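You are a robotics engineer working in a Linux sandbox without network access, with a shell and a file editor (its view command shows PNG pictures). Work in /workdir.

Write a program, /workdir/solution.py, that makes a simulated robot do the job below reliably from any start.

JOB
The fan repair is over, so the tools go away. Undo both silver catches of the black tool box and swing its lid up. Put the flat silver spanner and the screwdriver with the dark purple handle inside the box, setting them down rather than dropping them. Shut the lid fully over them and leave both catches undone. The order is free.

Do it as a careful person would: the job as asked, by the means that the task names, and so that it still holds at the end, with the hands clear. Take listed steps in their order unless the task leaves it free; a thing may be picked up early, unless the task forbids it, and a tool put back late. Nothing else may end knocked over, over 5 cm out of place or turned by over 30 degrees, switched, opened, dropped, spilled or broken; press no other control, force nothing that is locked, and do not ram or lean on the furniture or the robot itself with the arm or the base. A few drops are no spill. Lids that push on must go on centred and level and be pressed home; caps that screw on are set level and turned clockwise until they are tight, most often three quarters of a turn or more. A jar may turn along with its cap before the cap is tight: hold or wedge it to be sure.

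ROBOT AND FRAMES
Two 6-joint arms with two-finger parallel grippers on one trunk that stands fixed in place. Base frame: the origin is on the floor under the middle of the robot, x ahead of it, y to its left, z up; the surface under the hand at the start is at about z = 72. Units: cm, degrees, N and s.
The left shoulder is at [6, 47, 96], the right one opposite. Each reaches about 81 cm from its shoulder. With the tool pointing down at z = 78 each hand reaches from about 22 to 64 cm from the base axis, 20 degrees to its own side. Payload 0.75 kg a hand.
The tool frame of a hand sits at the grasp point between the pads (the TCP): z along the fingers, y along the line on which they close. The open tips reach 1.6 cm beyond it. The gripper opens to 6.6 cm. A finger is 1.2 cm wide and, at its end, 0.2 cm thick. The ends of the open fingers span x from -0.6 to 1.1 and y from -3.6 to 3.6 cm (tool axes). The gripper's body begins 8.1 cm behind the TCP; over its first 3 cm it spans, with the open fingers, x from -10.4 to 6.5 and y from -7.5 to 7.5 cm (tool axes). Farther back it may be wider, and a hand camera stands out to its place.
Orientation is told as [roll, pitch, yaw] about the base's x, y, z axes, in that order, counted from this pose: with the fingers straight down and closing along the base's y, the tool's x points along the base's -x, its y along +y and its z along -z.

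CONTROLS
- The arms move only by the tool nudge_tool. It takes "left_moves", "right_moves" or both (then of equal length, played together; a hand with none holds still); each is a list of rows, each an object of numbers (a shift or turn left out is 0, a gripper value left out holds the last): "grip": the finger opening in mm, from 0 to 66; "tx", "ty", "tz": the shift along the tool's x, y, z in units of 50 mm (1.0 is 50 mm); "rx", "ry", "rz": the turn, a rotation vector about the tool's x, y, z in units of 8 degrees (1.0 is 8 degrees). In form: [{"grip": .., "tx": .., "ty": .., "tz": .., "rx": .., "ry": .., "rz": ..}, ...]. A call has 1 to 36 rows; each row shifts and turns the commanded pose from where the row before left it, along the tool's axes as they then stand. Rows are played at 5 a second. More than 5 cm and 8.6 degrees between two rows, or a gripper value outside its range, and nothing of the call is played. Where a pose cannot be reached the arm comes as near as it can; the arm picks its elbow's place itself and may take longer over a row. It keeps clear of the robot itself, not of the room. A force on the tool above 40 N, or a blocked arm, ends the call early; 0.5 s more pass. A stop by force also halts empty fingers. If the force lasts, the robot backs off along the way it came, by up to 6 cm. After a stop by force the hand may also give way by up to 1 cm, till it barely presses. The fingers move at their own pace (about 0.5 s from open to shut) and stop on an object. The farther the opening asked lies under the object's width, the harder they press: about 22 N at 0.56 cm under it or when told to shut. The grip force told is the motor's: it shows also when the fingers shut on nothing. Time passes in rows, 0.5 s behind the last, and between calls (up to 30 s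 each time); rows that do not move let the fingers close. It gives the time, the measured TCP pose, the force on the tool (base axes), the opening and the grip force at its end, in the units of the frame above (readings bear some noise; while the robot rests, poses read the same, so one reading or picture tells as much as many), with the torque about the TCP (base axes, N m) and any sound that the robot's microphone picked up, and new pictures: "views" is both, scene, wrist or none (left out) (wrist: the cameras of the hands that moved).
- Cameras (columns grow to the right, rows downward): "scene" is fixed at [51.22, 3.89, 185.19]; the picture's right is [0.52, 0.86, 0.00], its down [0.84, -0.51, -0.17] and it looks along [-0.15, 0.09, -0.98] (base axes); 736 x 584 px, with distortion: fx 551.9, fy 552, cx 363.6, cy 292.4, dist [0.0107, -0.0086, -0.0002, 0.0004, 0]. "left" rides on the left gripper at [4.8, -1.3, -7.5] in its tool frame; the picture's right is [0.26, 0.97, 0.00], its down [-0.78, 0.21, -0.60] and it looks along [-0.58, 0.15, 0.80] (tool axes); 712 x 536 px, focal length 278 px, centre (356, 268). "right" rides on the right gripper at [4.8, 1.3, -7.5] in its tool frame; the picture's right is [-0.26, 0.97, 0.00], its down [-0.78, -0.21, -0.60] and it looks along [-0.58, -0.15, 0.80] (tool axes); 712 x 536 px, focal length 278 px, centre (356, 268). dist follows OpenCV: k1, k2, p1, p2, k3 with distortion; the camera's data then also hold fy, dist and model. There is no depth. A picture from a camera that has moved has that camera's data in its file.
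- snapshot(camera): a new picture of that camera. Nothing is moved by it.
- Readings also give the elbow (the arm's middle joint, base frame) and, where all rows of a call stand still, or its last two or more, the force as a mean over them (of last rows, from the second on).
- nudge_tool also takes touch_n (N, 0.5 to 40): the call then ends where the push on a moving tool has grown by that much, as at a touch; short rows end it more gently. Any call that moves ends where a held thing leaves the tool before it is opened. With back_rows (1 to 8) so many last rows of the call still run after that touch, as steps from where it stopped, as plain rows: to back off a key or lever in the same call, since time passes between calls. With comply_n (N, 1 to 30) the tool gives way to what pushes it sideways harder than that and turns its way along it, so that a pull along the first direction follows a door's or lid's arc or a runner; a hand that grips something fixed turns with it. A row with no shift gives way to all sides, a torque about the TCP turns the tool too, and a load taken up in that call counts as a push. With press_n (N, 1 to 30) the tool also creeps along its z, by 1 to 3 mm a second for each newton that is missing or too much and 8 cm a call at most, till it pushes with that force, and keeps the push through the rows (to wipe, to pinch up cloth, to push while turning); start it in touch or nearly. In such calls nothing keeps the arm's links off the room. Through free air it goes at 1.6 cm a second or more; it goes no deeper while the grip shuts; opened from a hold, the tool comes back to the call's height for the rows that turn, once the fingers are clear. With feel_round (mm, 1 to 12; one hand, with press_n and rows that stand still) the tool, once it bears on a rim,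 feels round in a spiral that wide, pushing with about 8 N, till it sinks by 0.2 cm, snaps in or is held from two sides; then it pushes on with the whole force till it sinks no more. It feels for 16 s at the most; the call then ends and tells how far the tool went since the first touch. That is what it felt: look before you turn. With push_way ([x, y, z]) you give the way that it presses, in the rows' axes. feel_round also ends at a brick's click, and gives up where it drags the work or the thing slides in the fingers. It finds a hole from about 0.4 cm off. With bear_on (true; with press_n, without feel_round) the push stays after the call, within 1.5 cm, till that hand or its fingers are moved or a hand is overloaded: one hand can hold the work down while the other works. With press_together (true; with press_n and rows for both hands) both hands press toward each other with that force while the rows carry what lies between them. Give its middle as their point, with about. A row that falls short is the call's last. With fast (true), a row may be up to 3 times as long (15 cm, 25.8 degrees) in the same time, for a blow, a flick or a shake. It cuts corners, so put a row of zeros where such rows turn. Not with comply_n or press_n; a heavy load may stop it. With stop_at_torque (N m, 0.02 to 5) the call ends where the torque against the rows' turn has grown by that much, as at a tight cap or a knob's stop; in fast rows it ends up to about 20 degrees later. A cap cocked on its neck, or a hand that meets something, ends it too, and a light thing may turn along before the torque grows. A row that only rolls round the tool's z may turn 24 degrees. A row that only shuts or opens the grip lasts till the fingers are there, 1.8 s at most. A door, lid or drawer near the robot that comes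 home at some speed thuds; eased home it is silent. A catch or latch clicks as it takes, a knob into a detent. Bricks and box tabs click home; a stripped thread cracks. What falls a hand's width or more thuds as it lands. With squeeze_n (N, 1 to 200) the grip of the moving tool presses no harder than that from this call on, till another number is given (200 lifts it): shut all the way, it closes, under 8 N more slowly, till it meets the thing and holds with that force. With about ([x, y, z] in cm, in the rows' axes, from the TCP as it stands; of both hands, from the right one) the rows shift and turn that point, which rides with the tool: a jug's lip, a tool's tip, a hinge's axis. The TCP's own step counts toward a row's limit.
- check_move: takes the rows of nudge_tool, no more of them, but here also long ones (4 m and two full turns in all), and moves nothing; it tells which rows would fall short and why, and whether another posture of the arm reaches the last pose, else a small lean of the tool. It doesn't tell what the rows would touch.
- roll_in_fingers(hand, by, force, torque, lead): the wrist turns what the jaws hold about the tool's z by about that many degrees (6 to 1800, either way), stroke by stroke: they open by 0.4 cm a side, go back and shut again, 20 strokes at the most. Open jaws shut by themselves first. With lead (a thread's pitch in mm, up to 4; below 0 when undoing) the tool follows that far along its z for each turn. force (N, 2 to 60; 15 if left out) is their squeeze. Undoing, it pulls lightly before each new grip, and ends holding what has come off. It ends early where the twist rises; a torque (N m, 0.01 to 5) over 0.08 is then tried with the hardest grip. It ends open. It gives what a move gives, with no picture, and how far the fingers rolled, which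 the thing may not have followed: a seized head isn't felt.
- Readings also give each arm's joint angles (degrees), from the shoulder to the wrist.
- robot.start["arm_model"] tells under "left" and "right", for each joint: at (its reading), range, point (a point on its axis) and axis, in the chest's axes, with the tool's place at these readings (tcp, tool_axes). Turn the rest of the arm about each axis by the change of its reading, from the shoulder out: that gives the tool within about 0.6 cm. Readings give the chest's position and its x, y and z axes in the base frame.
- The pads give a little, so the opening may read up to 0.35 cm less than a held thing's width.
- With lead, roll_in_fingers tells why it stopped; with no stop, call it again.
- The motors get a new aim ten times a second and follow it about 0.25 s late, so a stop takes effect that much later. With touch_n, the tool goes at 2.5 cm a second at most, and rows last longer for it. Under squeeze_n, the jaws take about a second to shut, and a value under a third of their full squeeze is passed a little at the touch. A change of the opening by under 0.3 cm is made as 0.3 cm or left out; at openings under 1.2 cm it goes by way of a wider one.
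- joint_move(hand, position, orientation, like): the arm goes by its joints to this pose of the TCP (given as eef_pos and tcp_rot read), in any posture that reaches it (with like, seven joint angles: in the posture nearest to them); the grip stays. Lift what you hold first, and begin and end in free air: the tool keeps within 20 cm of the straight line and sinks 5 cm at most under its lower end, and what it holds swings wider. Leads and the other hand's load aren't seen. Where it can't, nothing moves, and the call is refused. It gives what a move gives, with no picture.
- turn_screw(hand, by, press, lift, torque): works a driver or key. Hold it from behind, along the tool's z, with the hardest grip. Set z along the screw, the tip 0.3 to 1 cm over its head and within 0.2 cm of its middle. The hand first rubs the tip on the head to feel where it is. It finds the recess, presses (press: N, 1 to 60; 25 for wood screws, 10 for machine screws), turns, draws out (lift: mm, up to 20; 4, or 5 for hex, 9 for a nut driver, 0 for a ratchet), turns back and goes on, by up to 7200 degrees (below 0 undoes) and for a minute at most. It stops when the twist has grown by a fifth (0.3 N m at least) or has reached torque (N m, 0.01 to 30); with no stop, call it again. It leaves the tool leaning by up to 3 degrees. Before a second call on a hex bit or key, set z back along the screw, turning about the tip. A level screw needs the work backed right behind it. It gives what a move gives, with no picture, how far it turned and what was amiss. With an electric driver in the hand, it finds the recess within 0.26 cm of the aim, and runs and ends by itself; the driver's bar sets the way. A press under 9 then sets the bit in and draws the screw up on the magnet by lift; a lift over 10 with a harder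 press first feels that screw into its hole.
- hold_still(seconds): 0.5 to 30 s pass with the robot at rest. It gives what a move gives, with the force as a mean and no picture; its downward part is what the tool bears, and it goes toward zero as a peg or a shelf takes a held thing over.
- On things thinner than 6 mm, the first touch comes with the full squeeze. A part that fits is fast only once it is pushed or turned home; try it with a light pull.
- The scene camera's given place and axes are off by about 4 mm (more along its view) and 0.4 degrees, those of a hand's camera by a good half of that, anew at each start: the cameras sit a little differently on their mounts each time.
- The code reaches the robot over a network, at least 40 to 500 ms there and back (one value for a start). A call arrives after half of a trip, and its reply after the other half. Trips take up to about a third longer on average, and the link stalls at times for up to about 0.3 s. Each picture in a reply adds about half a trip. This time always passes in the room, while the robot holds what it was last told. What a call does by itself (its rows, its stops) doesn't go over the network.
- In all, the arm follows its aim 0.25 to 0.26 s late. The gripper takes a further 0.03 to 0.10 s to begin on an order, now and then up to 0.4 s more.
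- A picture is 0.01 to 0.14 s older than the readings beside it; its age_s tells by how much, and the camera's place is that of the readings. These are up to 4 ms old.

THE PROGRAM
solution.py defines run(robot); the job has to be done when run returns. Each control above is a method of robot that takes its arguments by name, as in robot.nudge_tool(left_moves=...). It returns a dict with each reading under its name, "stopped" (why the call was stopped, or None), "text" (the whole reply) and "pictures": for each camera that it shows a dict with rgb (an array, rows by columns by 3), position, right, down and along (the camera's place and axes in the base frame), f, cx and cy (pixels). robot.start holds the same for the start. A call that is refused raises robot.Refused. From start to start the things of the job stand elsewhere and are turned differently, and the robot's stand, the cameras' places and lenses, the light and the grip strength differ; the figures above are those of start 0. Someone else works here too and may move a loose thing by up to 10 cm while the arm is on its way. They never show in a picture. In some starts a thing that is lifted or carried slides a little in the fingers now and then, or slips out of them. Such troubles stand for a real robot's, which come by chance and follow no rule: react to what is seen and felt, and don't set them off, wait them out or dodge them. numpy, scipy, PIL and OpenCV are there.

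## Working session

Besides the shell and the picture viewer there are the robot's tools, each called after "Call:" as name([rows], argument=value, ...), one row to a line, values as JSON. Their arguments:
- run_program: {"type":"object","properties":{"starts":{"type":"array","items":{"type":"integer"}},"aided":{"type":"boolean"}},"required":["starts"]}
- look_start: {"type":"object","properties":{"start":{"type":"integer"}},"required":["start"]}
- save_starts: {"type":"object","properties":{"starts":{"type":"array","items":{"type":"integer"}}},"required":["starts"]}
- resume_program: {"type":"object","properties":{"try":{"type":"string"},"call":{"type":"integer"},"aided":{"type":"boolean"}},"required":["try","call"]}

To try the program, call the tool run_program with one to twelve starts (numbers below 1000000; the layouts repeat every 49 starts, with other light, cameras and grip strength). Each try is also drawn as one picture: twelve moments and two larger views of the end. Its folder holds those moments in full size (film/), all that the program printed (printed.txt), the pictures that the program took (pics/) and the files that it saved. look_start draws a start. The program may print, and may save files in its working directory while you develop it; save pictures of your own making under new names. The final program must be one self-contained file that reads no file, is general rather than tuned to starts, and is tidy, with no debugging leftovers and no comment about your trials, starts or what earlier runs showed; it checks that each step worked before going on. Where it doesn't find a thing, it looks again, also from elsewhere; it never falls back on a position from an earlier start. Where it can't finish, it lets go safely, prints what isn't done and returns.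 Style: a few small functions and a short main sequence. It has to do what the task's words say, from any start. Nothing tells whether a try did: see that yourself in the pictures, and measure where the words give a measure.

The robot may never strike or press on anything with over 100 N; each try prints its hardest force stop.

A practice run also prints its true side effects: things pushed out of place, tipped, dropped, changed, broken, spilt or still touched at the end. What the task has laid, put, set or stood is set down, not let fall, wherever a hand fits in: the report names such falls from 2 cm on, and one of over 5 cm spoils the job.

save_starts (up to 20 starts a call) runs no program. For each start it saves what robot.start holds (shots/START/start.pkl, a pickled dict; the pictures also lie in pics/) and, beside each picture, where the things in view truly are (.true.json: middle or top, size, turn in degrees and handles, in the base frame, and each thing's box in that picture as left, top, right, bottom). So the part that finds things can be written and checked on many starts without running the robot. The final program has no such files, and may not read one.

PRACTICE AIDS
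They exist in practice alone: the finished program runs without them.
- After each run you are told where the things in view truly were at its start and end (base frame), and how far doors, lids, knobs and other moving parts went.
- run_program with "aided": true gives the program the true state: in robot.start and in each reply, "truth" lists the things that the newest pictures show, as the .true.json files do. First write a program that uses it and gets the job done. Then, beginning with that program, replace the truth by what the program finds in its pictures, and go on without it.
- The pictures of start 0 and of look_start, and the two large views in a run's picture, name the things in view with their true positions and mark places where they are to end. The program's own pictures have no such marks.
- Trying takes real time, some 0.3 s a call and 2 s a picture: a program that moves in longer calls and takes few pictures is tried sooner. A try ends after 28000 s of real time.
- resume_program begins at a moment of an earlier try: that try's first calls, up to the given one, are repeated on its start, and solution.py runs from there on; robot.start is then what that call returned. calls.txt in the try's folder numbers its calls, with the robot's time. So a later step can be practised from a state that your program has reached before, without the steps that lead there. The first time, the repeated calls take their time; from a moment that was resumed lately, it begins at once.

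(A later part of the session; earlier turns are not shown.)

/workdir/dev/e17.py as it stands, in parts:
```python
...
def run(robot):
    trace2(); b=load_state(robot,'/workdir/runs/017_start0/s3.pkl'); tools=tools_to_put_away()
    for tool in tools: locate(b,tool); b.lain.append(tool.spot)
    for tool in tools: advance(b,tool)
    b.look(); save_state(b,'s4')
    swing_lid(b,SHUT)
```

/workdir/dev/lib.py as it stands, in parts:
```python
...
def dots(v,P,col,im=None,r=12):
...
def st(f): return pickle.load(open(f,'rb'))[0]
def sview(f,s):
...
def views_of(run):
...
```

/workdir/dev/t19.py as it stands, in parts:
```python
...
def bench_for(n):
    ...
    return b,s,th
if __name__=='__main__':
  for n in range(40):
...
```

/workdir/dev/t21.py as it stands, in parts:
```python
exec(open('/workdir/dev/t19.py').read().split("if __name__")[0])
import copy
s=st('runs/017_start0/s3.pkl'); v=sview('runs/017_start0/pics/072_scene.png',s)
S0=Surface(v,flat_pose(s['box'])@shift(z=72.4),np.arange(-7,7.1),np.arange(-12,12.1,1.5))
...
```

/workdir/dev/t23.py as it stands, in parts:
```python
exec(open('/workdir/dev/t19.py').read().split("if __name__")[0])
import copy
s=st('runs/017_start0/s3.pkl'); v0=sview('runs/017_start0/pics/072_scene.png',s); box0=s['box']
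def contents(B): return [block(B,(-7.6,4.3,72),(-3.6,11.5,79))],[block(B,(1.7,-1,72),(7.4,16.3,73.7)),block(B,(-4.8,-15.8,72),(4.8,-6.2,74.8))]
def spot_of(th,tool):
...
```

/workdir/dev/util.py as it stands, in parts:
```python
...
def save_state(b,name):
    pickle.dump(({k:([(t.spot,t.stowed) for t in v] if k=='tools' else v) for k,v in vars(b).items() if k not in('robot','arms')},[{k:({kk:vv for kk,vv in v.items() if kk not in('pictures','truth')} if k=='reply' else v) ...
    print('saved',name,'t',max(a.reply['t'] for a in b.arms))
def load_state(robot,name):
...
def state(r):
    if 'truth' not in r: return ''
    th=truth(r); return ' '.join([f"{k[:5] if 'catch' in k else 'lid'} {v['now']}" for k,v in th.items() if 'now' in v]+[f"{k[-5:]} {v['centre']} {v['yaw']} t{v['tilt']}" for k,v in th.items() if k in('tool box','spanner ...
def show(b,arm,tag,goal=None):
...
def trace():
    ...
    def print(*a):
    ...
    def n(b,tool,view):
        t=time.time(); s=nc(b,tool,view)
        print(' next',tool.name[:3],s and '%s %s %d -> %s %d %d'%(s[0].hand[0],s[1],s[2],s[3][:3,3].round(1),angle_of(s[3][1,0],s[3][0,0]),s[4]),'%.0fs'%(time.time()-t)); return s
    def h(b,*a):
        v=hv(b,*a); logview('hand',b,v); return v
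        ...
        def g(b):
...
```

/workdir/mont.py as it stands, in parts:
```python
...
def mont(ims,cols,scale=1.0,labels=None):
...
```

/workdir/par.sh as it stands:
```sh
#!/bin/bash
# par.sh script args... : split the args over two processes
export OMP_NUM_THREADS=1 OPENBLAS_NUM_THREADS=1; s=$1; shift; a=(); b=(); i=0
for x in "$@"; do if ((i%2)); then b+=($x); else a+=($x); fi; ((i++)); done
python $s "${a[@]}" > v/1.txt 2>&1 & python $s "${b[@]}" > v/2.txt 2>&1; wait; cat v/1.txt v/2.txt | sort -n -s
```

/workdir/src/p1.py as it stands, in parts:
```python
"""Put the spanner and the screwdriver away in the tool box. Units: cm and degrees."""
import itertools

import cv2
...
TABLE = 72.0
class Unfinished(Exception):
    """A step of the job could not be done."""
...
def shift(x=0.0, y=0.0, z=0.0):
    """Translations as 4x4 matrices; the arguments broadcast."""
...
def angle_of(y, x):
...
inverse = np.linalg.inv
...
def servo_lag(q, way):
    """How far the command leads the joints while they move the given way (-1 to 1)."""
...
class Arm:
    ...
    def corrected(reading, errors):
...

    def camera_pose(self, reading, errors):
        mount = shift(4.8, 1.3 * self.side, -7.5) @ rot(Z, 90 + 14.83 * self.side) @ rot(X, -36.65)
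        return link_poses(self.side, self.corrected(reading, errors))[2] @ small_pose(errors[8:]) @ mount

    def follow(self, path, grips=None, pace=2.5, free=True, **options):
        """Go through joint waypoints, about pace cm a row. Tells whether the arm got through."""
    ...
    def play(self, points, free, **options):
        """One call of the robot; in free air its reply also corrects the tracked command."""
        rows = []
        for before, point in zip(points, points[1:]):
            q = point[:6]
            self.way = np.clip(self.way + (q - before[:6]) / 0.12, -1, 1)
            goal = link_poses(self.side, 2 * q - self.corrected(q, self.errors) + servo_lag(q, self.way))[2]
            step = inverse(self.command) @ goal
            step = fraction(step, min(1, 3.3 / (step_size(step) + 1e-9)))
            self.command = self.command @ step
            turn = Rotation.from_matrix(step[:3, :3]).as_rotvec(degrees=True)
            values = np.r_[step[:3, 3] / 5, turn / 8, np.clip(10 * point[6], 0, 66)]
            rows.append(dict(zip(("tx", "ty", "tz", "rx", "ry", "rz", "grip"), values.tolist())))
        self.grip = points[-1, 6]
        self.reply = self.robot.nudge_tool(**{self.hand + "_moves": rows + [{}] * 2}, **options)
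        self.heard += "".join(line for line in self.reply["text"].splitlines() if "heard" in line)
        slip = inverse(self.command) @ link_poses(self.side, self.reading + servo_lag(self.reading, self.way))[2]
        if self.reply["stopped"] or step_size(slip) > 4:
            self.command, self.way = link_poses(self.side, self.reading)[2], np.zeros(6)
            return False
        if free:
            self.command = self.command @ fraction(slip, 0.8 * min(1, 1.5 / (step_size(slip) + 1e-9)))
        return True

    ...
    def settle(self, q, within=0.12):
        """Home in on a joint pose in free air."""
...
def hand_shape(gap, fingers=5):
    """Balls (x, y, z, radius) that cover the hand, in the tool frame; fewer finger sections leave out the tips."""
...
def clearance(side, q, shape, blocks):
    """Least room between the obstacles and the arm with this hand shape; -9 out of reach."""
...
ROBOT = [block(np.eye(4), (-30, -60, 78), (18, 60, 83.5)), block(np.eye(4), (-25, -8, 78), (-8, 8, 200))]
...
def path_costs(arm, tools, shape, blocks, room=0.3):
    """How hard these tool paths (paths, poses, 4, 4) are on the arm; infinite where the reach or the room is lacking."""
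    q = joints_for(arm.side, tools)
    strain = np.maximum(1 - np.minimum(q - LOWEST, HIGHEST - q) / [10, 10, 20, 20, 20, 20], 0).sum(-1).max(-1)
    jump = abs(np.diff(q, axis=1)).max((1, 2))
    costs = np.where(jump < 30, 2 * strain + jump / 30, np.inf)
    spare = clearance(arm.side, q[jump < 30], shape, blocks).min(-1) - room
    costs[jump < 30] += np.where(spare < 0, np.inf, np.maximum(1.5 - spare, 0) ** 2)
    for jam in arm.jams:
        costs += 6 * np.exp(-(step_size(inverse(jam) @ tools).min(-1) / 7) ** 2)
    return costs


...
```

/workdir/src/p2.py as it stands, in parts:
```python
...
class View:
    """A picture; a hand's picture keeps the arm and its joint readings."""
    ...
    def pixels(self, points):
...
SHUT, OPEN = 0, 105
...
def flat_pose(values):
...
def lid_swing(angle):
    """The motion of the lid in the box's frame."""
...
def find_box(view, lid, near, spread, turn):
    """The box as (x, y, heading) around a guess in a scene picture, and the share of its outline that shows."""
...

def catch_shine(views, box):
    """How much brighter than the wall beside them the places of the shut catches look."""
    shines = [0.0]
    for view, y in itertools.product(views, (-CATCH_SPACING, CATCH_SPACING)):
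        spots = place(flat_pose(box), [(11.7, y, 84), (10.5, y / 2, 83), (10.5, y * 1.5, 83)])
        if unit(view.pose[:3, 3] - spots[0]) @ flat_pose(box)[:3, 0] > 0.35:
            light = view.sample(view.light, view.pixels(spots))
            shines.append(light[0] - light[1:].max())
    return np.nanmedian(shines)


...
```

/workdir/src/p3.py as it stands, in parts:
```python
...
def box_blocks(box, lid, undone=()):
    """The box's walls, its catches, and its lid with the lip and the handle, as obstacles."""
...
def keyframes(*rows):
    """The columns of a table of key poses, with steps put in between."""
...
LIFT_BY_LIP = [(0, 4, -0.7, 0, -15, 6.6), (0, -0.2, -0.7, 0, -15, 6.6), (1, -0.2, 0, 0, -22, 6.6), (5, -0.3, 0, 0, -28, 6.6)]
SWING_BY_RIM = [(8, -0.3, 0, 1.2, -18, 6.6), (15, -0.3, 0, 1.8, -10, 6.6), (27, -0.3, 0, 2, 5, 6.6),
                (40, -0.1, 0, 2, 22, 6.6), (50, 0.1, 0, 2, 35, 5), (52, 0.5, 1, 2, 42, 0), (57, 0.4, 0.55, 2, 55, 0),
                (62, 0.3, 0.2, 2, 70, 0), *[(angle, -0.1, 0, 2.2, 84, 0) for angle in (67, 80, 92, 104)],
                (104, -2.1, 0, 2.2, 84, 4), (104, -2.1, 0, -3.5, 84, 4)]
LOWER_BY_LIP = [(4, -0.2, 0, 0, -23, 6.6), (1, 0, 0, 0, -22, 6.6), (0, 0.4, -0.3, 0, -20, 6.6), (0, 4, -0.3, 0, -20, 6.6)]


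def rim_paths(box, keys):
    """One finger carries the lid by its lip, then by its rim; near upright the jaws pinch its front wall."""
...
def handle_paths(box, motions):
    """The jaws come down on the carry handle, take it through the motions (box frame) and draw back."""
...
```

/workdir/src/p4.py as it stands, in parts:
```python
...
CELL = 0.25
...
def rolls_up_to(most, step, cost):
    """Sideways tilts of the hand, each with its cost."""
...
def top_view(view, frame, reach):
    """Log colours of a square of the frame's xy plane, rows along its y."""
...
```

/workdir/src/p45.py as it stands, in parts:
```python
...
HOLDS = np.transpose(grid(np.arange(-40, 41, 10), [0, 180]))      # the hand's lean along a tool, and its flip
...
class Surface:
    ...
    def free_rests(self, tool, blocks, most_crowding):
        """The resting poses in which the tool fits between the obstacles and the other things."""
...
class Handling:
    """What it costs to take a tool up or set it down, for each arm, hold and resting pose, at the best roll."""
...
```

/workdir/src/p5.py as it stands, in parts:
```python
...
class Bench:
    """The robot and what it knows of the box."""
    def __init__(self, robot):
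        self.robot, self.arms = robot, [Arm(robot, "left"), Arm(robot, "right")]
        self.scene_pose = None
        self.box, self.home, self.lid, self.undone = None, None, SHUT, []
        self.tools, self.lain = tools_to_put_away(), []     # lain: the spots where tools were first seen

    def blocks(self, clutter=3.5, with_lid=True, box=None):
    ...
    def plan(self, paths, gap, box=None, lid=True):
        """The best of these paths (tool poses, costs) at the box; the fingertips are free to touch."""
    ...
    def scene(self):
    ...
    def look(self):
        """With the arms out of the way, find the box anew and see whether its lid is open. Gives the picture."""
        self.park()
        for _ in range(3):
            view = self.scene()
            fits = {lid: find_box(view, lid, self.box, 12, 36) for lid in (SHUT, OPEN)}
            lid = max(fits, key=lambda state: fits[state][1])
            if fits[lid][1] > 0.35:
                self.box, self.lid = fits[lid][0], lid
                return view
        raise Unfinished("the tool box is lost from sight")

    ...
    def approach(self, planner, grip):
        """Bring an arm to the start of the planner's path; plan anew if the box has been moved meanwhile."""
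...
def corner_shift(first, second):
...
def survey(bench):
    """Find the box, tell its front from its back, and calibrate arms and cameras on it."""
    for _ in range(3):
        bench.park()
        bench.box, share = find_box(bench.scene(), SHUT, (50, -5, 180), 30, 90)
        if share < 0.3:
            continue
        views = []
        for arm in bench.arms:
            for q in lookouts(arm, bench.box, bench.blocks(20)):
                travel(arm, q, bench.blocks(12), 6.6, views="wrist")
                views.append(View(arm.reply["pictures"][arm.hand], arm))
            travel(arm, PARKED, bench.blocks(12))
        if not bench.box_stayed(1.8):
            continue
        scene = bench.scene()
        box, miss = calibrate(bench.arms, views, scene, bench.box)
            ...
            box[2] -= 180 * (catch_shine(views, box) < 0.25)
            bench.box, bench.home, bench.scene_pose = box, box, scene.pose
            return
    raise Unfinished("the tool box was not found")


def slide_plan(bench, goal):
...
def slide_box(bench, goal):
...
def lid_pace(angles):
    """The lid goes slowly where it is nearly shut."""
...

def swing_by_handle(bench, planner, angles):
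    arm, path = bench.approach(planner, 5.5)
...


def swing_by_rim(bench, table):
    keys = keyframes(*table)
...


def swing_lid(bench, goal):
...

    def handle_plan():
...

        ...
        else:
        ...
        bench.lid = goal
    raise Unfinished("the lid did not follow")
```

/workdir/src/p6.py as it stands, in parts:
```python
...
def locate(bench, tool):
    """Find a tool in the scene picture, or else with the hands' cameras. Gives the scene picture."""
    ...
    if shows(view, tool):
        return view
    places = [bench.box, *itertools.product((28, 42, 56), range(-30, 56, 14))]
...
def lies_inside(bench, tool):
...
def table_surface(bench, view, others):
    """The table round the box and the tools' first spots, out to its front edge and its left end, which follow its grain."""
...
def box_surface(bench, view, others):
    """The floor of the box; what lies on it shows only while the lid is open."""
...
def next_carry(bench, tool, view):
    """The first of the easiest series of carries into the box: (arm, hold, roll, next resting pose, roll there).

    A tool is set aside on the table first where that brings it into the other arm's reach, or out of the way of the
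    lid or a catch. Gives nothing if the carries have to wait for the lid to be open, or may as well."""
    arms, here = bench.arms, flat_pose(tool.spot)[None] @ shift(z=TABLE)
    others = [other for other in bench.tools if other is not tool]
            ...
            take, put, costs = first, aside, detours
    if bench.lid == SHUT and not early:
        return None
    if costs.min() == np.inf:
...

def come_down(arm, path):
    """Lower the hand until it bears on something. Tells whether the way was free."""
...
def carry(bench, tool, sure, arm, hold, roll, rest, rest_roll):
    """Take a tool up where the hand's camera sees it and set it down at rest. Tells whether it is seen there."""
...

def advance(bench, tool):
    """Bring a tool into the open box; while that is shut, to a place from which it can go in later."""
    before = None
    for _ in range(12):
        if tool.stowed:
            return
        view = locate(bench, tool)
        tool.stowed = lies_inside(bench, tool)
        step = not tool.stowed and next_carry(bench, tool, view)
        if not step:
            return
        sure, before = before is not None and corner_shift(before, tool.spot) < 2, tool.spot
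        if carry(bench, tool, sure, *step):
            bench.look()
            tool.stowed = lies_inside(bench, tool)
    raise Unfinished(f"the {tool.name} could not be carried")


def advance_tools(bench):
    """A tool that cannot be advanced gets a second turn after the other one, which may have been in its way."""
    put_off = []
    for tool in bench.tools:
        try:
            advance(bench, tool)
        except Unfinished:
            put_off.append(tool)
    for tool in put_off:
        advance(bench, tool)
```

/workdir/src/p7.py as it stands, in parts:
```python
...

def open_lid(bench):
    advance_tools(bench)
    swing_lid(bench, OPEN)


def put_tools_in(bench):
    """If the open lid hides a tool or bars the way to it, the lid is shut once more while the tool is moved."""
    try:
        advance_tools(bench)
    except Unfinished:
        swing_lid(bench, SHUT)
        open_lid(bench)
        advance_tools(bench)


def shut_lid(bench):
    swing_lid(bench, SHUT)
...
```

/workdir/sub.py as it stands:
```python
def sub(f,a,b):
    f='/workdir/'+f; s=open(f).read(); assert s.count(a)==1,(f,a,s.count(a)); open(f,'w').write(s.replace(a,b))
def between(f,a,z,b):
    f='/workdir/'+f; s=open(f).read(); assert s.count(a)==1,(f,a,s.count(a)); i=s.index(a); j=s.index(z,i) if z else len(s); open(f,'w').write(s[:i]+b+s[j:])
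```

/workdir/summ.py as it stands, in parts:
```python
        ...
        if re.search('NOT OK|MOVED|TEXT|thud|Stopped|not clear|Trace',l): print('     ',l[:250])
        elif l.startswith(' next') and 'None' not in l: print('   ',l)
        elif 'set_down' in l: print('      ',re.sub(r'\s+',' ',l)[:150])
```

```bash
cd /workdir; cat dev/t38.py; ls runs/034_start26 runs/034_start26/pics | grep -v json | tail -32
```

```text
exec(open('/workdir/dev/lib.py').read())
class R: start={'left_joint angles':[0]*7,'right_joint angles':[0]*7}
ims=[];lab=[]
for run in sys.argv[1:]:
    b=load_state(R,f'/workdir/runs/{run}/s1.pkl')
    f=sorted(glob.glob(f'/workdir/runs/{run}/pics/*scene.png'))[4]; view=sview(f,vars(b))
    T=table_surface(b,view,b.tools); P=T.free_rests(b.tools[0],b.blocks(-5),0.3); print(run,len(T.rests),len(P),round(across_grain(view)))
    im=dots(view,view.pixels(T.rests[:,:3,3]),(0,0,255),r=24); ims.append(dots(view,view.pixels(P[:,:3,3]),(0,255,0),im,24)); lab.append(run)
cv2.imwrite('v/a.png',mont(ims,3,0.7,lab))
102_scene.png
108_scene.png
110_scene.png
118_scene.png
120_scene.png
129_scene.png
131_scene.png
138_scene.png
140_scene.png
144_scene.png
145_scene.png
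146_scene.png
147_scene.png
149_scene.png
151_scene.png
165_scene.png
166_scene.png
167_scene.png
169_right.png
189_right.png
191_scene.png
192_scene.png
193_scene.png
195_scene.png
203_scene.png
204_scene.png
205_scene.png
207_scene.png
209_scene.png
222_scene.png
223_scene.png
224_scene.png
```

```bash
cd /workdir; cat > dev/t39.py <<'E'
exec(open('/workdir/dev/lib.py').read())
class R: start={'left_joint angles':[0]*7,'right_joint angles':[0]*7}
run='034_start26'
b=load_state(R,f'/workdir/runs/{run}/s4.pkl'); view=sview(f'/workdir/runs/{run}/pics/193_scene.png',vars(b))
tool=b.tools[0]; b.tools[1].spot=np.array([45.7,-21.3,234]); arms=b.arms; others=b.tools[1:]
here=flat_pose(tool.spot)[None]@shift(z=TABLE)
floor, opened = box_surface(b, view, others), box_blocks(flat_pose(b.box), OPEN, (-1, 1))
put = Handling(arms, tool, floor.free_rests(tool, opened, np.inf), rolls_up_to(30, 10, 1.5), ROBOT + opened, 0.3, floor)
print('put',put.costs.min(-1).round(1))
now=b.blocks(-5); table=table_surface(b,view,others); rests=table.free_rests(tool,now,0.3)
rolls=[r for r in tool.rolls if r[0] in(-15,0,15)]
first=Handling(arms,tool,here,tool.rolls,now,0.3); print('first',first.costs[...,0].round(1))
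aside=Handling(arms, tool, rests, rolls_up_to(10, 10, 1.5), now, 0.8, table)
again=Handling(arms, tool, rests, rolls, now, 0.8, table).costs
L=np.isfinite(aside.costs[0]+first.costs[0]).any(0); Rr=np.isfinite(again[1]+put.costs[1].min(-1,keepdims=True)).any(0)
print(len(table.rests),len(rests),L.sum(),Rr.sum(),(L&Rr).sum())
im=dots(view,view.pixels(table.rests[:,:3,3]),(0,0,255),r=24)
im=dots(view,view.pixels(rests[L,:3,3]),(0,255,0),im,24); im=dots(view,view.pixels(rests[Rr,:3,3]+(0.6,0,0)),(255,0,0),im,24)
cv2.imwrite('v/a.png',cv2.resize(im,None,fx=1.8,fy=1.8))
print(np.c_[rests[Rr,:2,3],angle_of(rests[Rr,1,0],rests[Rr,0,0])][-30:])
E
python dev/t39.py
```

```text
put [[ inf  inf  inf  inf  inf  inf  inf  inf  inf  inf  inf  inf  inf  inf  inf  inf  inf  inf]
 [21.3 25.4 17.3 20.1 13.7 15.4 13.8 13.5 16.5 16.  13.5 13.8 15.4 13.7 20.4 17.6 24.8 21.2]]
first [[2.1 2.1 1.3 1.3 0.8 0.8 0.5 0.5 0.4 0.4 0.4 0.5 0.8 0.8 1.3 1.3 2.  2. ]
 [inf inf inf inf inf inf inf inf inf inf inf inf inf inf inf inf inf inf]]
2874 588 523 0 0
[]
```

View /workdir/v/a.png

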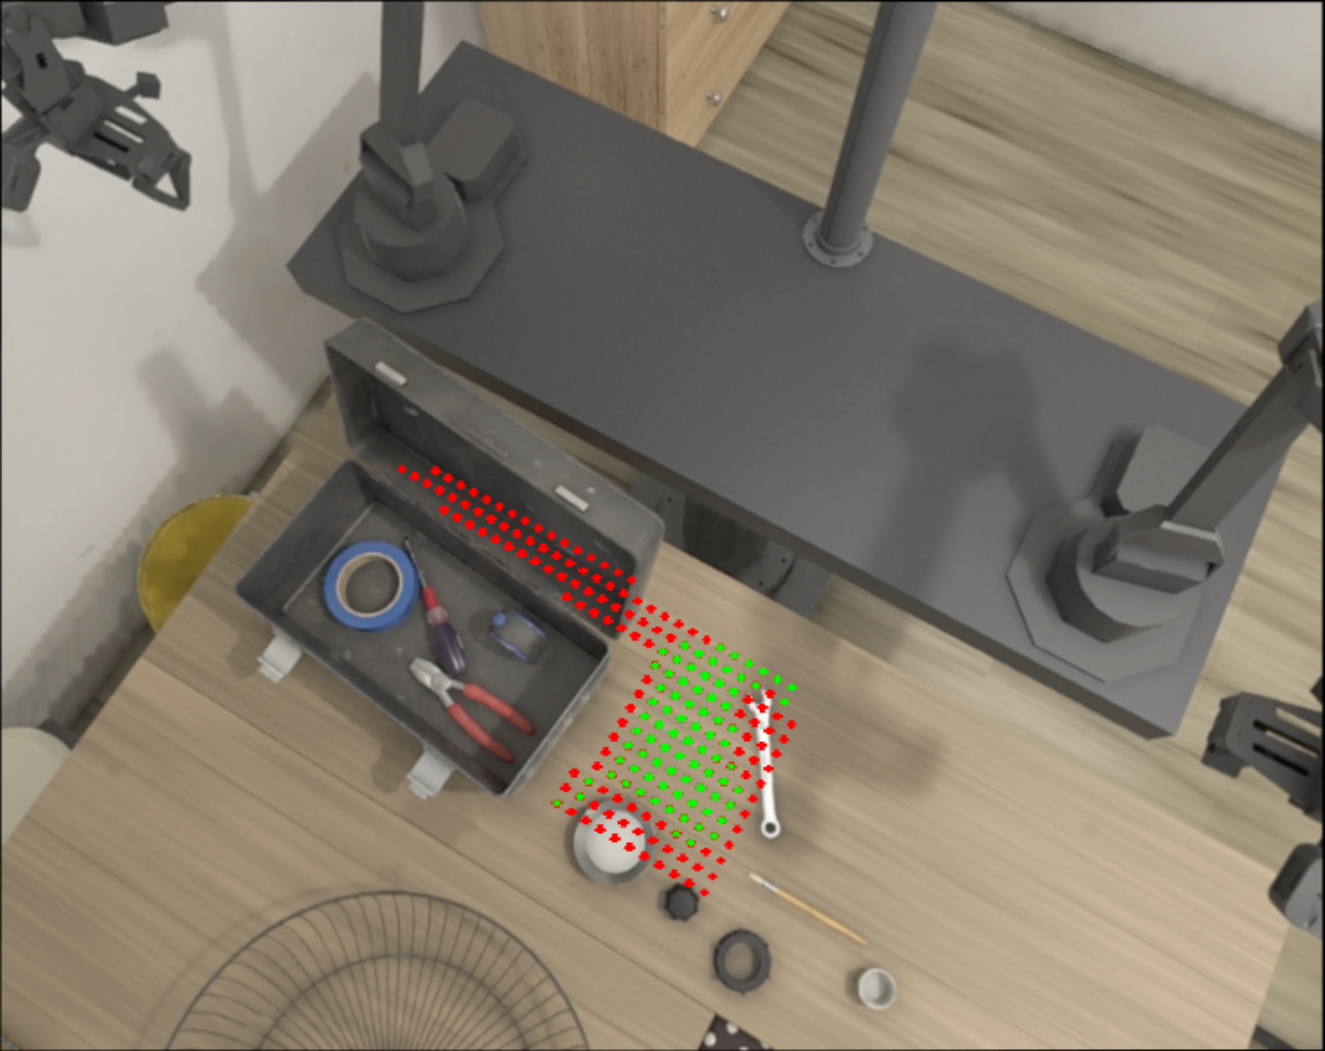

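```bash
cd /workdir; cat dev/lib.py; cat > dev/t40.py <<'E'
exec(open('/workdir/dev/lib.py').read())
class R: start={'left_joint angles':[0]*7,'right_joint angles':[0]*7}
def top(view,box):
    return top_view(view,flat_pose(box)@shift(z=89.7),17)[:,:,36:-36].mean(0)
for run in sys.argv[1:]:
    d=f'/workdir/runs/{run}'
    try: b=load_state(R,d+'/s0.pkl')
    except Exception as e: print(run,e); continue
    F=sorted(glob.glob(d+'/pics/*scene.png')); ref=top(sview(F[3],vars(b)),b.box); box=b.box; o=[]
    calls=open(d+'/calls.txt').read()
    for f in F[4::2]:
        v=sview(f,vars(b)); fs={l:find_box(v,l,box,12,36) for l in(SHUT,OPEN)}
        t=top(v,fs[SHUT][0]); k=np.isfinite(t+ref); e=(t-ref)[k]
        l=max(fs,key=lambda s:fs[s][1])
        if fs[l][1]>0.5: box=fs[l][0]
        o.append('%s%.2f/%.2f:%.2f'%('O' if l else 's',fs[SHUT][1],fs[OPEN][1],abs(e).mean()))
    print(run,*o,flush=True)
E
time timeout 570 ./par.sh dev/t40.py 034_start20 034_start26 034_start0 034_start4 034_start35 033_start16 033_start21 032_start6 032_start7 032_start14 028_start12 028_start33
```

```text
import sys,time,json,glob,os
sys.path.insert(0,'/workdir')
exec(''.join(open(f).read() for f in sorted(glob.glob('/workdir/src/p*.py')))+open('/workdir/dev/util.py').read())
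from mont import mont
def load(run):
    b,log=pickle.load(open(run+'/log.pkl','rb'))
    class R: start={'left_joint angles':[0]*7,'right_joint angles':[0]*7}
    arms={h:Arm(R,h) for h in('left','right')}; V=[]
    for l in log:
        a=arms.get(l['h'])
        if l.get('close'): continue
        if a: a.reply={a.hand+'_joint angles':np.insert(l['q'],2,0)}
        V.append(View(l['pic'],a))
    return b,list(arms.values()),V
def shot(n):
    s=pickle.load(open(f'/workdir/shots/{n}/start.pkl','rb')); th={t['name']:t for t in json.load(open(f'/workdir/shots/{n}/pics/000_scene.true.json'))['things']}
    return s,th
def dots(v,P,col,im=None,r=12):
    im=(255*(v.rgb[...,::-1]/255)**.7).astype(np.uint8) if im is None else im
    for p in P:
        if abs(p).max()<2000: cv2.circle(im,tuple(np.round(p*16).astype(int).tolist()),r,col,-1,cv2.LINE_AA,4)
    return im
def tri(P,i,a,j,b):
    a=turned(P[i],a); b=turned(P[j],b); d=P[j,:3,3]-P[i,:3,3]
    n=np.cross(a,b); t=(np.cross(d,b)*n).sum(1)/(n*n).sum(1); return P[i,:3,3]+a*t[:,None],np.linalg.norm(n,axis=1)
def pic(f):
    d=json.load(open(f[:-4]+'.json')); d['rgb']=cv2.imread(f)[...,::-1].copy(); return d
def st(f): return pickle.load(open(f,'rb'))[0]
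def sview(f,s):
    v=View(pic(f)); v.pose=s['scene_pose']; return v
class FakeArm:
    def __bool__(s): return True
def views_of(run):
    out=[]
    for d in pickle.load(open(f'/workdir/runs/{run}/views.pkl','rb')):
        v=View.__new__(View); v.rgb,v.lens,v.pose=d['rgb'],d['lens'],d['pose']; v.arm=FakeArm() if d['hand'] else None; v.d=d
        v.logs=np.log(cv2.GaussianBlur(v.rgb.astype(np.float32),(0,0),0.7)+4); v.warmth,v.light=v.logs[...,0]-v.logs[...,2],v.logs.mean(-1); out.append(v)
    return out
def overlay(v,b,lid,k=2):
    B=flat_pose(b); P=outline(place(inverse(B),v.pose[None,:3,3])[0],lid,24)[0]; px=v.pixels(place(B,P)); lo=np.maximum(px.min(0)-20,0).astype(int); hi=(px.max(0)+20).astype(int)
    im=cv2.resize(dots(v,[],0)[lo[1]:hi[1],lo[0]:hi[0]],None,fx=k,fy=k,interpolation=cv2.INTER_CUBIC)
    return dots(v,(px-lo+.5)*k-.5,(0,255,0),im,12)
def topim(v,F,r):
    l=top_view(v,F,r); return (255*np.clip(np.exp(np.nan_to_num(l))/np.nanpercentile(np.exp(l),98),0,1)**.6).astype(np.uint8)[::-1].transpose(1,2,0).copy()
028_start12 s0.85/0.41:0.01 s0.86/0.41:0.01 s0.84/0.45:0.01 s0.80/0.36:0.03 s0.76/0.38:0.03 s0.82/0.39:0.02 s0.78/0.39:0.02 s0.81/0.40:0.02 s0.81/0.39:0.02 O0.70/0.81:0.48 O0.74/0.82:0.54 s0.85/0.40:0.02 s0.83/0.41:0.02
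028_start33 s0.95/0.40:0.01 s0.94/0.41:0.01 s0.94/0.40:0.01 s0.95/0.37:0.01 s0.95/0.37:0.01 s0.93/0.37:0.01 O0.67/1.00:0.38 O0.66/0.99:0.38 O0.66/0.99:0.40 s0.95/0.38:0.01
032_start7 s0.81/0.25:0.02 s0.80/0.25:0.02 s0.78/0.25:0.02 s0.78/0.27:0.02 s0.75/0.26:0.02 s0.75/0.33:0.02 O0.51/0.78:0.45 O0.46/0.77:0.55 s0.77/0.29:0.02
032_start6 s0.94/0.46:0.01 s0.94/0.45:0.01 s0.94/0.45:0.01 s0.96/0.40:0.02 s0.93/0.43:0.02 s0.93/0.39:0.02 s0.89/0.42:0.02 s0.93/0.40:0.01 s0.82/0.36:0.31 O0.79/0.87:0.42 O0.76/0.88:0.47 s0.91/0.41:0.01
032_start14 s0.91/0.32:0.01 s0.90/0.33:0.01 s0.92/0.33:0.01 s0.92/0.33:0.01 s0.92/0.33:0.01 s0.91/0.33:0.01 O0.56/0.88:0.40 O0.57/0.90:0.43 s0.93/0.33:0.01
033_start21 s0.84/0.39:0.01 s0.84/0.39:0.01 s0.80/0.47:0.01 s0.80/0.48:0.03 s0.83/0.40:0.01 O0.74/0.96:0.44 O0.81/0.97:0.44 O0.82/0.97:0.44 O0.81/0.97:0.44 O0.83/0.97:0.48 O0.80/0.88:0.48
033_start16 s0.88/0.33:0.02 s0.90/0.35:0.04 s0.87/0.33:0.04 s0.74/0.34:0.13 s0.88/0.37:0.06 s0.81/0.39:0.16 s0.70/0.42:0.07 s0.78/0.38:0.07 s0.74/0.35:0.11 s0.92/0.33:0.04 O0.64/0.70:0.32 O0.61/0.64:0.38 O0.61/0.64:0.41 O0.63/0.65:0.35
034_start20 s0.79/0.34:0.01 s0.79/0.34:0.01 s0.81/0.35:0.01 s0.81/0.36:0.01 s0.79/0.40:0.01 s0.78/0.43:0.02 s0.71/0.44:0.03 s0.80/0.38:0.02 s0.80/0.38:0.01 s0.75/0.68:0.44 s0.71/0.68:0.46 s0.69/0.66:0.44 s0.70/0.66:0.46 s0.70/0.66:0.44
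034_start0 s0.86/0.37:0.01 s0.86/0.36:0.01 s0.87/0.37:0.01 s0.81/0.43:0.03 s0.83/0.42:0.02 s0.85/0.35:0.01 s0.85/0.35:0.01 O0.61/1.00:0.41 O0.68/1.00:0.45 O0.69/1.00:0.45 O0.65/1.00:0.47 O0.68/0.99:0.47 O0.66/1.00:0.49 s0.86/0.36:0.01
034_start35 s0.96/0.42:0.02 s0.96/0.39:0.02 s0.96/0.42:0.02 s0.90/0.33:0.03 s0.94/0.35:0.02 s0.94/0.40:0.02 s0.95/0.40:0.02 O0.72/0.98:0.43 O0.65/0.93:0.43 O0.66/0.91:0.43 O0.64/0.92:0.45 O0.64/0.92:0.47 s0.95/0.42:0.02
034_start26 s0.88/0.33:0.01 s0.88/0.32:0.01 s0.88/0.33:0.01 s0.80/0.36:0.13 s0.83/0.33:0.03 s0.84/0.33:0.02 s0.80/0.37:0.13 s0.73/0.34:0.03 s0.73/0.32:0.03 s0.72/0.31:0.03 s0.73/0.29:0.15 s0.84/0.30:0.01 s0.87/0.33:0.01 s0.88/0.33:0.01 O0.71/0.80:0.34 O0.68/0.79:0.41 O0.67/0.79:0.41 s0.89/0.34:0.01 s0.88/0.33:0.01 s0.88/0.34:0.01 O0.72/0.79:0.37
034_start4 s0.84/0.44:0.01 s0.85/0.44:0.01 s0.77/0.35:0.03 s0.83/0.42:0.02 s0.85/0.43:0.01 s0.84/0.43:0.01 O0.60/0.96:0.47 O0.59/0.95:0.42 O0.59/0.95:0.44 O0.59/0.96:0.46 O0.57/0.94:0.46
real	0m19.514s
user	0m36.646s
sys	0m0.469s
```

```bash
cd /workdir; cat > /tmp/ed.py <<'E'
from sub import *
import glob
def where(a):
    f=[g[9:] for g in sorted(glob.glob('/workdir/src/p*.py')) if a in open(g).read()]; assert len(f)==1,(a,f); return f[0]
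def S(a,b): sub(where(a),a,b)
def B(a,z,b): between(where(a),a,z,b)
S('import itertools\n','import copy\nimport itertools\n')
S('''    def camera_pose(self, reading, errors):''','''    def as_read(self, q):
        return 2 * q - self.corrected(q, self.errors)

    def camera_pose(self, reading, errors):''')
S('2 * q - self.corrected(q, self.errors) + servo_lag(q, self.way))[2]','self.as_read(q) + servo_lag(q, self.way))[2]')
S('''    spare = clearance(arm.side, q[jump < 30], shape, blocks).min(-1) - room
''','''    guard = clearance(arm.side, arm.as_read(q[jump < 30]), hand_shape(6.6), ROBOT)      # as the robot checks itself
    spare = np.minimum(clearance(arm.side, q[jump < 30], shape, blocks) - room, guard - 0.2).min(-1)
''')
S('''def catch_shine(views, box):''','''def lid_top(view, box):
    """Log brightness of the place where the top of the shut lid lies."""
    return top_view(view, flat_pose(box) @ shift(z=89.7), 17)[..., round(9 / CELL):-round(9 / CELL)].mean(0)


def catch_shine(views, box):''')
S('''        self.scene_pose = None
''','''        self.scene_pose, self.shut_top = None, None
''')
B('''            fits = {lid: find_box''','''                return view''','''            box, share = find_box(view, SHUT, self.box, 12, 36)
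            lid = SHUT if np.nanmean(abs(lid_top(view, box) - self.shut_top)) < 0.2 else OPEN
            if lid == OPEN:
                box, share = find_box(view, OPEN, self.box, 12, 36)
            if share > 0.45:
                self.box, self.lid = box, lid
''')
S('''            bench.box, bench.home, bench.scene_pose = box, box, scene.pose
''','''            bench.box, bench.home, bench.scene_pose, bench.shut_top = box, box, scene.pose, lid_top(scene, box)
''')
B('def swing_by_handle(','def swing_by_rim(','''def handle_plan(bench, angles):
    return bench.plan(handle_paths(flat_pose(bench.box), lid_swing(angles)), 5.5, lid=False)


def rim_plan(bench, keys):
    return bench.plan(rim_paths(flat_pose(bench.box), keys), 6.6, lid=False)


def swing_by_handle(bench, angles):
    arm, path = bench.approach(lambda: handle_plan(bench, angles), 5.5)
    arm.follow(path[1:2], pace=1)
    arm.settle(path[1], 0.2)
    arm.follow(path[1:2], 0, free=False)
    held = 1.4 < arm.gap < 3.2 and arm.follow(path[1:-1], pace=lid_pace(angles), free=False)
    arm.follow([arm.joints], 5.5, free=False)
    arm.follow([path[-1 if held else 0]], pace=1)


''')
B('def swing_by_rim(','''    raise Unfinished("the lid did not follow")''','''def swing_by_rim(bench, keys):
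    arm, path = bench.approach(lambda: rim_plan(bench, keys), keys[5, 0])
    arm.follow(path[1:], keys[5, 1:], lid_pace(keys[0, 1:]), free=False)


def swing_lid(bench, goal):
    """Open or shut the lid: by the carry handle if an arm can follow it all the way, else by the rim."""
    for _ in range(4):
        bench.look()
        if bench.lid == goal:
            return
        if handle_plan(bench, HANDLE_ANGLES[goal])[1]:
            swing_by_handle(bench, HANDLE_ANGLES[goal])
        else:
            swing_by_rim(bench, RIM_KEYS[goal])
        bench.lid = goal
''')
S('''(0, 4, -0.3, 0, -20, 6.6)]
''','''(0, 4, -0.3, 0, -20, 6.6)]
RIM_KEYS = {OPEN: keyframes(*LIFT_BY_LIP, *SWING_BY_RIM), SHUT: keyframes(*SWING_BY_RIM[::-1], *LOWER_BY_LIP)}
HANDLE_ANGLES = {OPEN: np.linspace(0, 103, 21), SHUT: np.linspace(103, 0, 21)}
''')
S('''    """The first of the easiest series of carries into the box: (arm, hold, roll, next resting pose, roll there).

    A tool is set aside on the table first where that brings it into the other arm's reach, or out of the way of the
    lid or a catch. Gives nothing if the carries have to wait for the lid to be open, or may as well."""
''','''    """The first of the easiest series of carries into the box, if any, and whether to do it while the box is shut.

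    A tool is set aside on the table first where that brings it into the other arm's reach, or out of the way of the
    lid or a catch. A carry is (arm, hold, roll, next resting pose, roll there)."""
''')
B('''    if bench.lid == SHUT and not early:
        return None''','def come_down','''    if not np.isfinite(costs).any():
        return None, False
    best = hand, hold, rest = np.unravel_index(costs.argmin(), costs.shape)
    return (arms[hand], HOLDS[hold], take.rolls[hand, hold, 0], put.rests[rest], put.rolls[best]), early


''')
B('def advance(bench, tool):',None,'''def advance(bench, tool):
    """Bring a tool into the open box; while that is shut, to a place from which it can go in. Tells whether it did."""
    before = None
    for _ in range(10):
        if tool.stowed:
            return True
        view = locate(bench, tool)
        if lies_inside(bench, tool):
            tool.stowed = True
            continue
        step, early = next_carry(bench, tool, view)
        if not step or bench.lid == SHUT and not early:
            return bool(step)
        sure, before = before is not None and corner_shift(before, tool.spot) < 2, tool.spot
        if carry(bench, tool, sure, *step):
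            bench.look()
            tool.stowed = lies_inside(bench, tool)
    return tool.stowed


def advance_tools(bench):
    """Gives the tools that are stuck. The first one gets a second turn, as the other may have been in its way."""
    stuck = [tool for tool in bench.tools if not advance(bench, tool)]
    return [tool for tool in stuck if tool is bench.tools[-1] or not advance(bench, tool)]


def make_room(bench, tool):
    """Slide the shut box away from the robot if that opens a way into it for the tool. Tells whether it did."""
    view, trial, front = bench.look(), copy.copy(bench), flat_pose(bench.box)[:3, X]
    trial.box = bench.box + 5 * np.sign(front[X]) * front
    helps = (handle_plan(trial, HANDLE_ANGLES[OPEN])[1] or rim_plan(trial, RIM_KEYS[OPEN])[1]) and next_carry(trial, tool, view)[0]
    if helps and slide_plan(bench, trial.box)[1]:
        slide_box(bench, trial.box)
        return True
    return False


''')
B('def open_lid(bench):','def shut_lid','''def open_lid(bench):
    if any(make_room(bench, tool) for tool in advance_tools(bench)):
        advance_tools(bench)
    swing_lid(bench, OPEN)


def put_tools_in(bench):
    """If the open lid hides a tool or bars the way to it, the lid is shut once more while the tool is moved."""
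    if advance_tools(bench):
        swing_lid(bench, SHUT)
        open_lid(bench)
        for tool in advance_tools(bench):
            raise Unfinished(f"the {tool.name} could not be brought into the box")


''')
E
PYTHONPATH=/workdir python /tmp/ed.py; cat > /tmp/edlib.py <<'E'
from sub import *
import glob
def where(a):
    f=[g[9:] for g in sorted(glob.glob('/workdir/src/p*.py')) if a in open(g).read()]; assert len(f)==1,(a,f); return f[0]
def S(a,b): sub(where(a),a,b)
def B(a,z,b): between(where(a),a,z,b)
E
cp /tmp/edlib.py /workdir/edlib.py; grep -n "def locate" -A14 src/p6.py src/p5.py
```

```text
src/p6.py:22:def locate(bench, tool):
src/p6.py-23-    """Find a tool in the scene picture, or else with the hands' cameras. Gives the scene picture."""
src/p6.py-24-    view = bench.look()
src/p6.py-25-    if shows(view, tool):
src/p6.py-26-        return view
src/p6.py-27-    places = [bench.box, *itertools.product((28, 42, 56), range(-30, 56, 14))]
src/p6.py-28-    for near in places if tool.spot is None else [tool.spot] + places:
src/p6.py-29-        if any(peer(bench, arm, tool, near, arm.joints) for arm in bench.arms[::1 if near[1] > 0 else -1]):
src/p6.py-30-            return bench.look()
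src/p6.py-31-    raise Unfinished(f"the {tool.name} was not found")
src/p6.py-32-
src/p6.py-33-
src/p6.py-34-def find_tools(bench):
src/p6.py-35-    for tool in bench.tools:
src/p6.py-36-        locate(bench, tool)
```

```bash
cd /workdir; cat > /tmp/ed.py <<'E'
from edlib import *
S('''Gives the scene picture."""
    view = bench.look()''','''Gives the scene picture if it is found."""
    view = bench.look()''')
S('''    raise Unfinished(f"the {tool.name} was not found")


def find_tools(bench):
    for tool in bench.tools:
        locate(bench, tool)
''','''    return None


def find_tools(bench):
    for tool in bench.tools:
        if not locate(bench, tool):
            raise Unfinished(f"the {tool.name} was not found")
''')
S('''        if tool.stowed:
            return True
        view = locate(bench, tool)
        if lies_inside(bench, tool):
            tool.stowed = True
            continue
        step, early''','''        view = not tool.stowed and locate(bench, tool)
        tool.stowed = tool.stowed or bool(view) and lies_inside(bench, tool)
        if tool.stowed or not view:
            break
        step, early''')
sub('dev/util.py','''        t=time.time(); s=nc(b,tool,view)
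        print(' next',tool.name[:3],s and''','''        t=time.time(); r=nc(b,tool,view); s=r[0]
        print(' next' if r[1] or b.lid else ' wait',tool.name[:3],s and''')
sub('dev/util.py',"%(time.time()-t)); return s\n    def h","%(time.time()-t)); return r\n    def h")
sub('summ.py',"elif l.startswith(' next') and 'None' not in l:","elif l.startswith(' next') or l.startswith(' wait') and 'None' in l:")
E
PYTHONPATH=/workdir python /tmp/ed.py
cat > dev/t23.py <<'E'
exec(open('/workdir/dev/t19.py').read().split("if __name__")[0])
s=st('runs/017_start0/s3.pkl'); v0=sview('runs/017_start0/pics/072_scene.png',s); box0=s['box']
def spot_of(th,tool):
    t=th['spanner' if tool.name=='spanner' else 'cross-head screwdriver']; return np.array([*t['centre'][:2],t['yaw']])
_bs=box_surface
def box_surface(b,view,o):
    v=copy.copy(v0); v.pose=flat_pose(b.box)@inverse(flat_pose(box0))@v0.pose
    return _bs(b,v,o)
def locate(b,t): return view
Bench.look=lambda b:view
def carry(b,tool,sure,arm,hold,roll,rest,rr):
    tool.spot=np.r_[rest[:2,3],angle_of(rest[1,0],rest[0,0])]; P=inverse(flat_pose(b.box))@rest
    o.append(f'| {"O" if b.lid else "S"} {tool.name[:2]} {arm.hand[0]} {hold[0]},{roll:.0f}>{rr:.0f} '+("BOX %.0f,%.0f,%.0f"%(*P[:2,3],angle_of(P[1,0],P[0,0])) if lies_inside(b,tool) else '%.0f,%.0f,%.0f'%tuple(tool.spot))); return True
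def slide_box(b,goal): b.box=goal; o.append('| SLIDE')
def swing_lid(b,goal):
    b.lid=goal; o.append('| open' if goal else '| SHUT')
    if not(handle_plan(b,HANDLE_ANGLES[goal])[1] or rim_plan(b,RIM_KEYS[goal])[1]): o.append('!!!')
for n in map(int,sys.argv[1:]):
    b,s,th=bench_for(n); view=View(s['pictures']['scene']); t=time.time(); o=[]
    for tool in b.tools: tool.spot=spot_of(th,tool); b.lain.append(tool.spot)
    try:
        advance_tools(b); b.undone=[-1,1]; open_lid(b); put_tools_in(b)
    except Unfinished as e: o.append(f'!!! {e}')
    print(n,'%.0fs'%(time.time()-t),*o,flush=True)
E
time timeout 570 ./par.sh dev/t23.py 24 26 11 12 3 6 27 29 20 38
```

```text
3 34s | open | O sp l -20,0>-20 BOX -0,-2,150 | O sc r -10,15>10 BOX -2,6,90
6 37s | S sc l 0,-10>0 46,24,-120 | open | O sp l 10,0>0 BOX 0,9,105 | O sc l -20,0>-20 BOX 1,-2,-45
11 50s | S sc l 10,5>0 44,26,-140 | open | O sp l 0,-6>0 28,4,60 | O sp r -10,0>10 BOX 0,0,165 | O sc l 0,0>0 30,8,60 | O sc r -10,5>-20 BOX 1,-2,-45
12 41s | S sc l 0,-15>0 50,34,100 | open | O sp l 10,-3>0 BOX 0,9,105 | O sc l -20,0>-20 BOX 1,-2,-45
20 65s | S sp l -40,3>0 42,-2,-100 | S sp r 10,0>0 58,-50,60 | S sc r 0,0>0 54,-48,-120 | open | O sp r 10,0>0 BOX -0,-1,150 | O sc r 0,0>10 BOX -2,5,75
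24 52s | S sc l -10,-25>0 46,36,80 | open | O sp l 10,0>0 BOX 0,9,105 | O sc l -10,0>-30 BOX 0,-2,-30
26 120s | S sc r 30,5>0 30,8,-100 | SLIDE | open | O sp l 0,0>0 28,16,80 | O sp r -30,0>10 BOX -1,-7,90 | O sc l 0,0>0 38,14,20 | O sc r -30,15>20 BOX 0,-3,75
27 62s | S sc l 0,-5>0 46,34,100 | open | O sp l -10,0>0 28,-8,-100 | O sp r 10,0>10 BOX 0,-2,165 | O sc l 0,0>10 30,8,-100 | O sc r 20,15>10 BOX -2,4,75
29 36s | S sc l 0,15>0 50,40,-100 | open | O sp l 30,0>10 BOX 0,7,105 | O sc l -30,0>20 BOX -3,3,-120
38 28s | open | O sp l 10,-3>-20 BOX -3,2,-105 | O sc r 10,5>10 BOX -2,6,90
real	4m23.853s
user	8m29.850s
sys	0m11.793s
```

```bash
cd /workdir; grep -n -A14 "next spa r" runs/034_start0/trace.txt | head -24 | cut -c1-170; echo; grep -A22 "next spa l \[  0 180" runs/034_start35/trace.txt | cut -c1-170; grep -A8 "next spa l" runs/034_start20/trace.txt | cut -c1-170
```

```text
49: next spa r [ 10 180] 0 -> [46.1 -7.9 72.4] -14 10 4s
50- find spa r [ 27.  -12.4 114. ] 0.46
51- find spa None [ 25.9  -9.9 120. ] 0.8
52: next spa r [ 10 180] 0 -> [46.1 -7.9 72.4] -14 10 4s
53- find spa r [ 26.7 -12.  117. ] 0.59
54-   come_down r 387.1 err [0.1 0.1 0.4] gap 3.12 ner [25.3, -11.0, 72.4] -59.0 t1 ver [43.0, 25.3, 73.3] -162.0 t30  
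55-   take_up r 388.5 err [-0.   0.  -0.1] gap 3.31 ner [25.3, -11.0, 72.4] -59.0 t1 ver [43.0, 25.3, 73.3] -162.0 t30  
56-   take_up r 389.8 err [ 0.1 -0.  -0.1] gap 1.33 ner [25.6, -11.0, 72.4] -63.0 t1 ver [43.0, 25.3, 73.3] -162.0 t30  
57-   come_down r 406.0 err [0.3 0.3 0.9] gap 1.33 ner [44.4, -7.9, 73.5] -13.0 t11 ver [43.0, 25.3, 73.3] -162.0 t30  
58-   set_down r 408.1 err [-0.4  0.5  0.1] gap 3.31 ner [44.5, -7.6, 72.8] -13.0 t1 ver [43.0, 25.3, 73.3] -162.0 t30  
59- find spa r [ 59.7   8.7 267. ] 0.37
60- find spa None [ 44.8  -6.4 165. ] 0.79
61- find scr None [ 43.6  26.1 198. ] 0.48
62- next scr l [  0 180] 0 -> [26. -2. 72.] 100 0 9s
63- find scr l [ 43.9  26.2 198. ] 1.21
64-   come_down l 444.7 err [ 0.1 -0.   0.1] gap 4.41 ner [44.5, -7.6, 72.8] -13.0 t1 ver [43.0, 25.3, 73.3] -162.0 t30  
65-   take_up l 446.1 err [ 0.1 -0.2  0.1] gap 4.41 ner [44.5, -7.6, 72.8] -13.0 t1 ver [43.0, 25.3, 73.3] -162.0 t30  
66-   take_up l 447.9 err [-0. -0.  0.] gap 2.74 ner [44.5, -7.6, 72.8] -13.0 t1 ver [43.0, 25.1, 73.3] -163.0 t30  

 next spa l [  0 180] 0 -> [34. 10. 72.] -100 0 9s
 find spa l [33.9 27.  45. ] 1.15
   come_down l 328.7 err [ 0.3 -0.4  0.2] gap 3.3 ner [38.4, 20.2, 72.4] 37.0 t1 ver [32.4, -22.3, 73.3] -80.0 t30  
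   take_up l 329.9 err [ 0.2 -0.3  0. ] gap 3.3 ner [38.4, 20.2, 72.4] 37.0 t1 ver [32.4, -22.3, 73.3] -80.0 t30  
   take_up l 331.2 err [ 0.1 -0.2  0. ] gap 0.0 ner [38.4, 20.2, 72.4] 37.0 t1 ver [32.4, -22.3, 73.3] -80.0 t30  
 find spa None [ 38.4  19.7 216. ] 0.98
 next spa l [ 10 180] 0 -> [34. 10. 72.] -120 0 5s
 find spa l [ 38.5  20.  216. ] 1.08
   come_down l 358.6 err [ 0.1 -0.1  0.1] gap 3.33 ner [38.4, 20.2, 72.4] 37.0 t1 ver [32.4, -22.3, 73.3] -80.0 t30  
   take_up l 359.9 err [ 0.1 -0.1 -0. ] gap 3.33 ner [38.4, 20.2, 72.4] 37.0 t1 ver [32.4, -22.3, 73.3] -80.0 t30  
   take_up l 361.1 err [ 0.1 -0.1 -0. ] gap 1.25 ner [38.5, 20.0, 72.4] 37.0 t1 ver [32.4, -22.3, 73.3] -80.0 t30  
   come_down l 381.8 err [ 0.2 -0.1  0.2] gap 1.25 ner [34.0, 9.6, 72.4] -119.0 t1 ver [32.4, -22.3, 73.3] -80.0 t30  
   set_down l 383.8 err [-0.   0.  -0.1] gap 3.26 ner [34.0, 9.7, 72.4] -119.0 t1 ver [32.4, -22.3, 73.3] -80.0 t30  
 find spa l [ 33.9   9.8 240. ] 1.33
 find spa None [34.2  9.7 60. ] 0.95
 next spa r [ 20 180] 0 -> [ 51.9 -13.2  72.4] -30 20 4s
 find spa r [34.4 10.2 60. ] 1.51
   come_down r 417.4 err [ 0.1 -0.2  0.2] gap 3.33 ner [34.0, 9.7, 72.4] -119.0 t1 ver [32.4, -22.3, 73.3] -80.0 t30  
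   take_up r 418.6 err [-0.   0.2  0. ] gap 3.33 ner [34.0, 9.7, 72.4] -119.0 t1 ver [32.4, -22.3, 73.3] -80.0 t30  
   take_up r 419.9 err [-0.1  0.  -0. ] gap 1.25 ner [34.1, 9.5, 72.4] -119.0 t1 ver [32.4, -22.3, 73.3] -80.0 t30  
   come_down r 433.6 err [0.1 0.2 0.4] gap 1.25 ner [52.7, -13.1, 73.2] -30.0 t20 ver [32.4, -22.3, 73.3] -80.0 t30  
   set_down r 435.9 err [0.2 0.4 0.1] gap 3.26 ner [52.9, -12.9, 72.8] -30.0 t1 ver [32.4, -22.3, 73.3] -80.0 t30  
 find spa r [ 52.5 -12.7 147. ] 0.88
 next spa l [-30 180] 6 -> [44.  2. 72.] -100 0 9s
 find spa l [ 62.9  18.5 276. ] 1.45
   come_down l 148.6 err [-0.  -0.2  0.1] gap 3.3 ner [63.1, 18.9, 72.4] -83.0 t1 ver [30.4, -5.6, 73.5] -146.0 t0  
   take_up l 150.1 err [ 0.1 -0.   0.1] gap 3.3 ner [63.1, 18.9, 72.4] -83.0 t1 ver [30.4, -5.6, 73.5] -146.0 t0  
   take_up l 151.5 err [-0.  -0.1 -0. ] gap 1.23 ner [63.3, 18.9, 72.4] -83.0 t1 ver [30.4, -5.6, 73.5] -146.0 t0  
   come_down l 166.6 err [ 0.  -0.2  0.3] gap 1.23 ner [44.6, 2.3, 72.5] -99.0 t5 ver [30.4, -5.6, 73.5] -146.0 t0  
   set_down l 169.0 err [ 0.3 -0.3  0.3] gap 3.33 ner [44.7, 2.3, 72.4] -99.0 t1 ver [30.4, -5.6, 73.5] -146.0 t0  
 find spa l [ 44.5   2.2 261. ] 1.2
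 find spa None [ 44.6   2.1 261. ] 0.84
```

```bash
cd /workdir; cat > dev/t41.py <<'E'
exec(open('/workdir/dev/lib.py').read())
V=[v for v in views_of(sys.argv[1]) if v.arm]
cv2.imwrite('v/a.png',mont([dots(v,[],0) for v in V],4,0.6,[str(i)+v.d['hand'] for i,v in enumerate(V)]))
E
python dev/t41.py 034_start0
```

```text
(no output)
```

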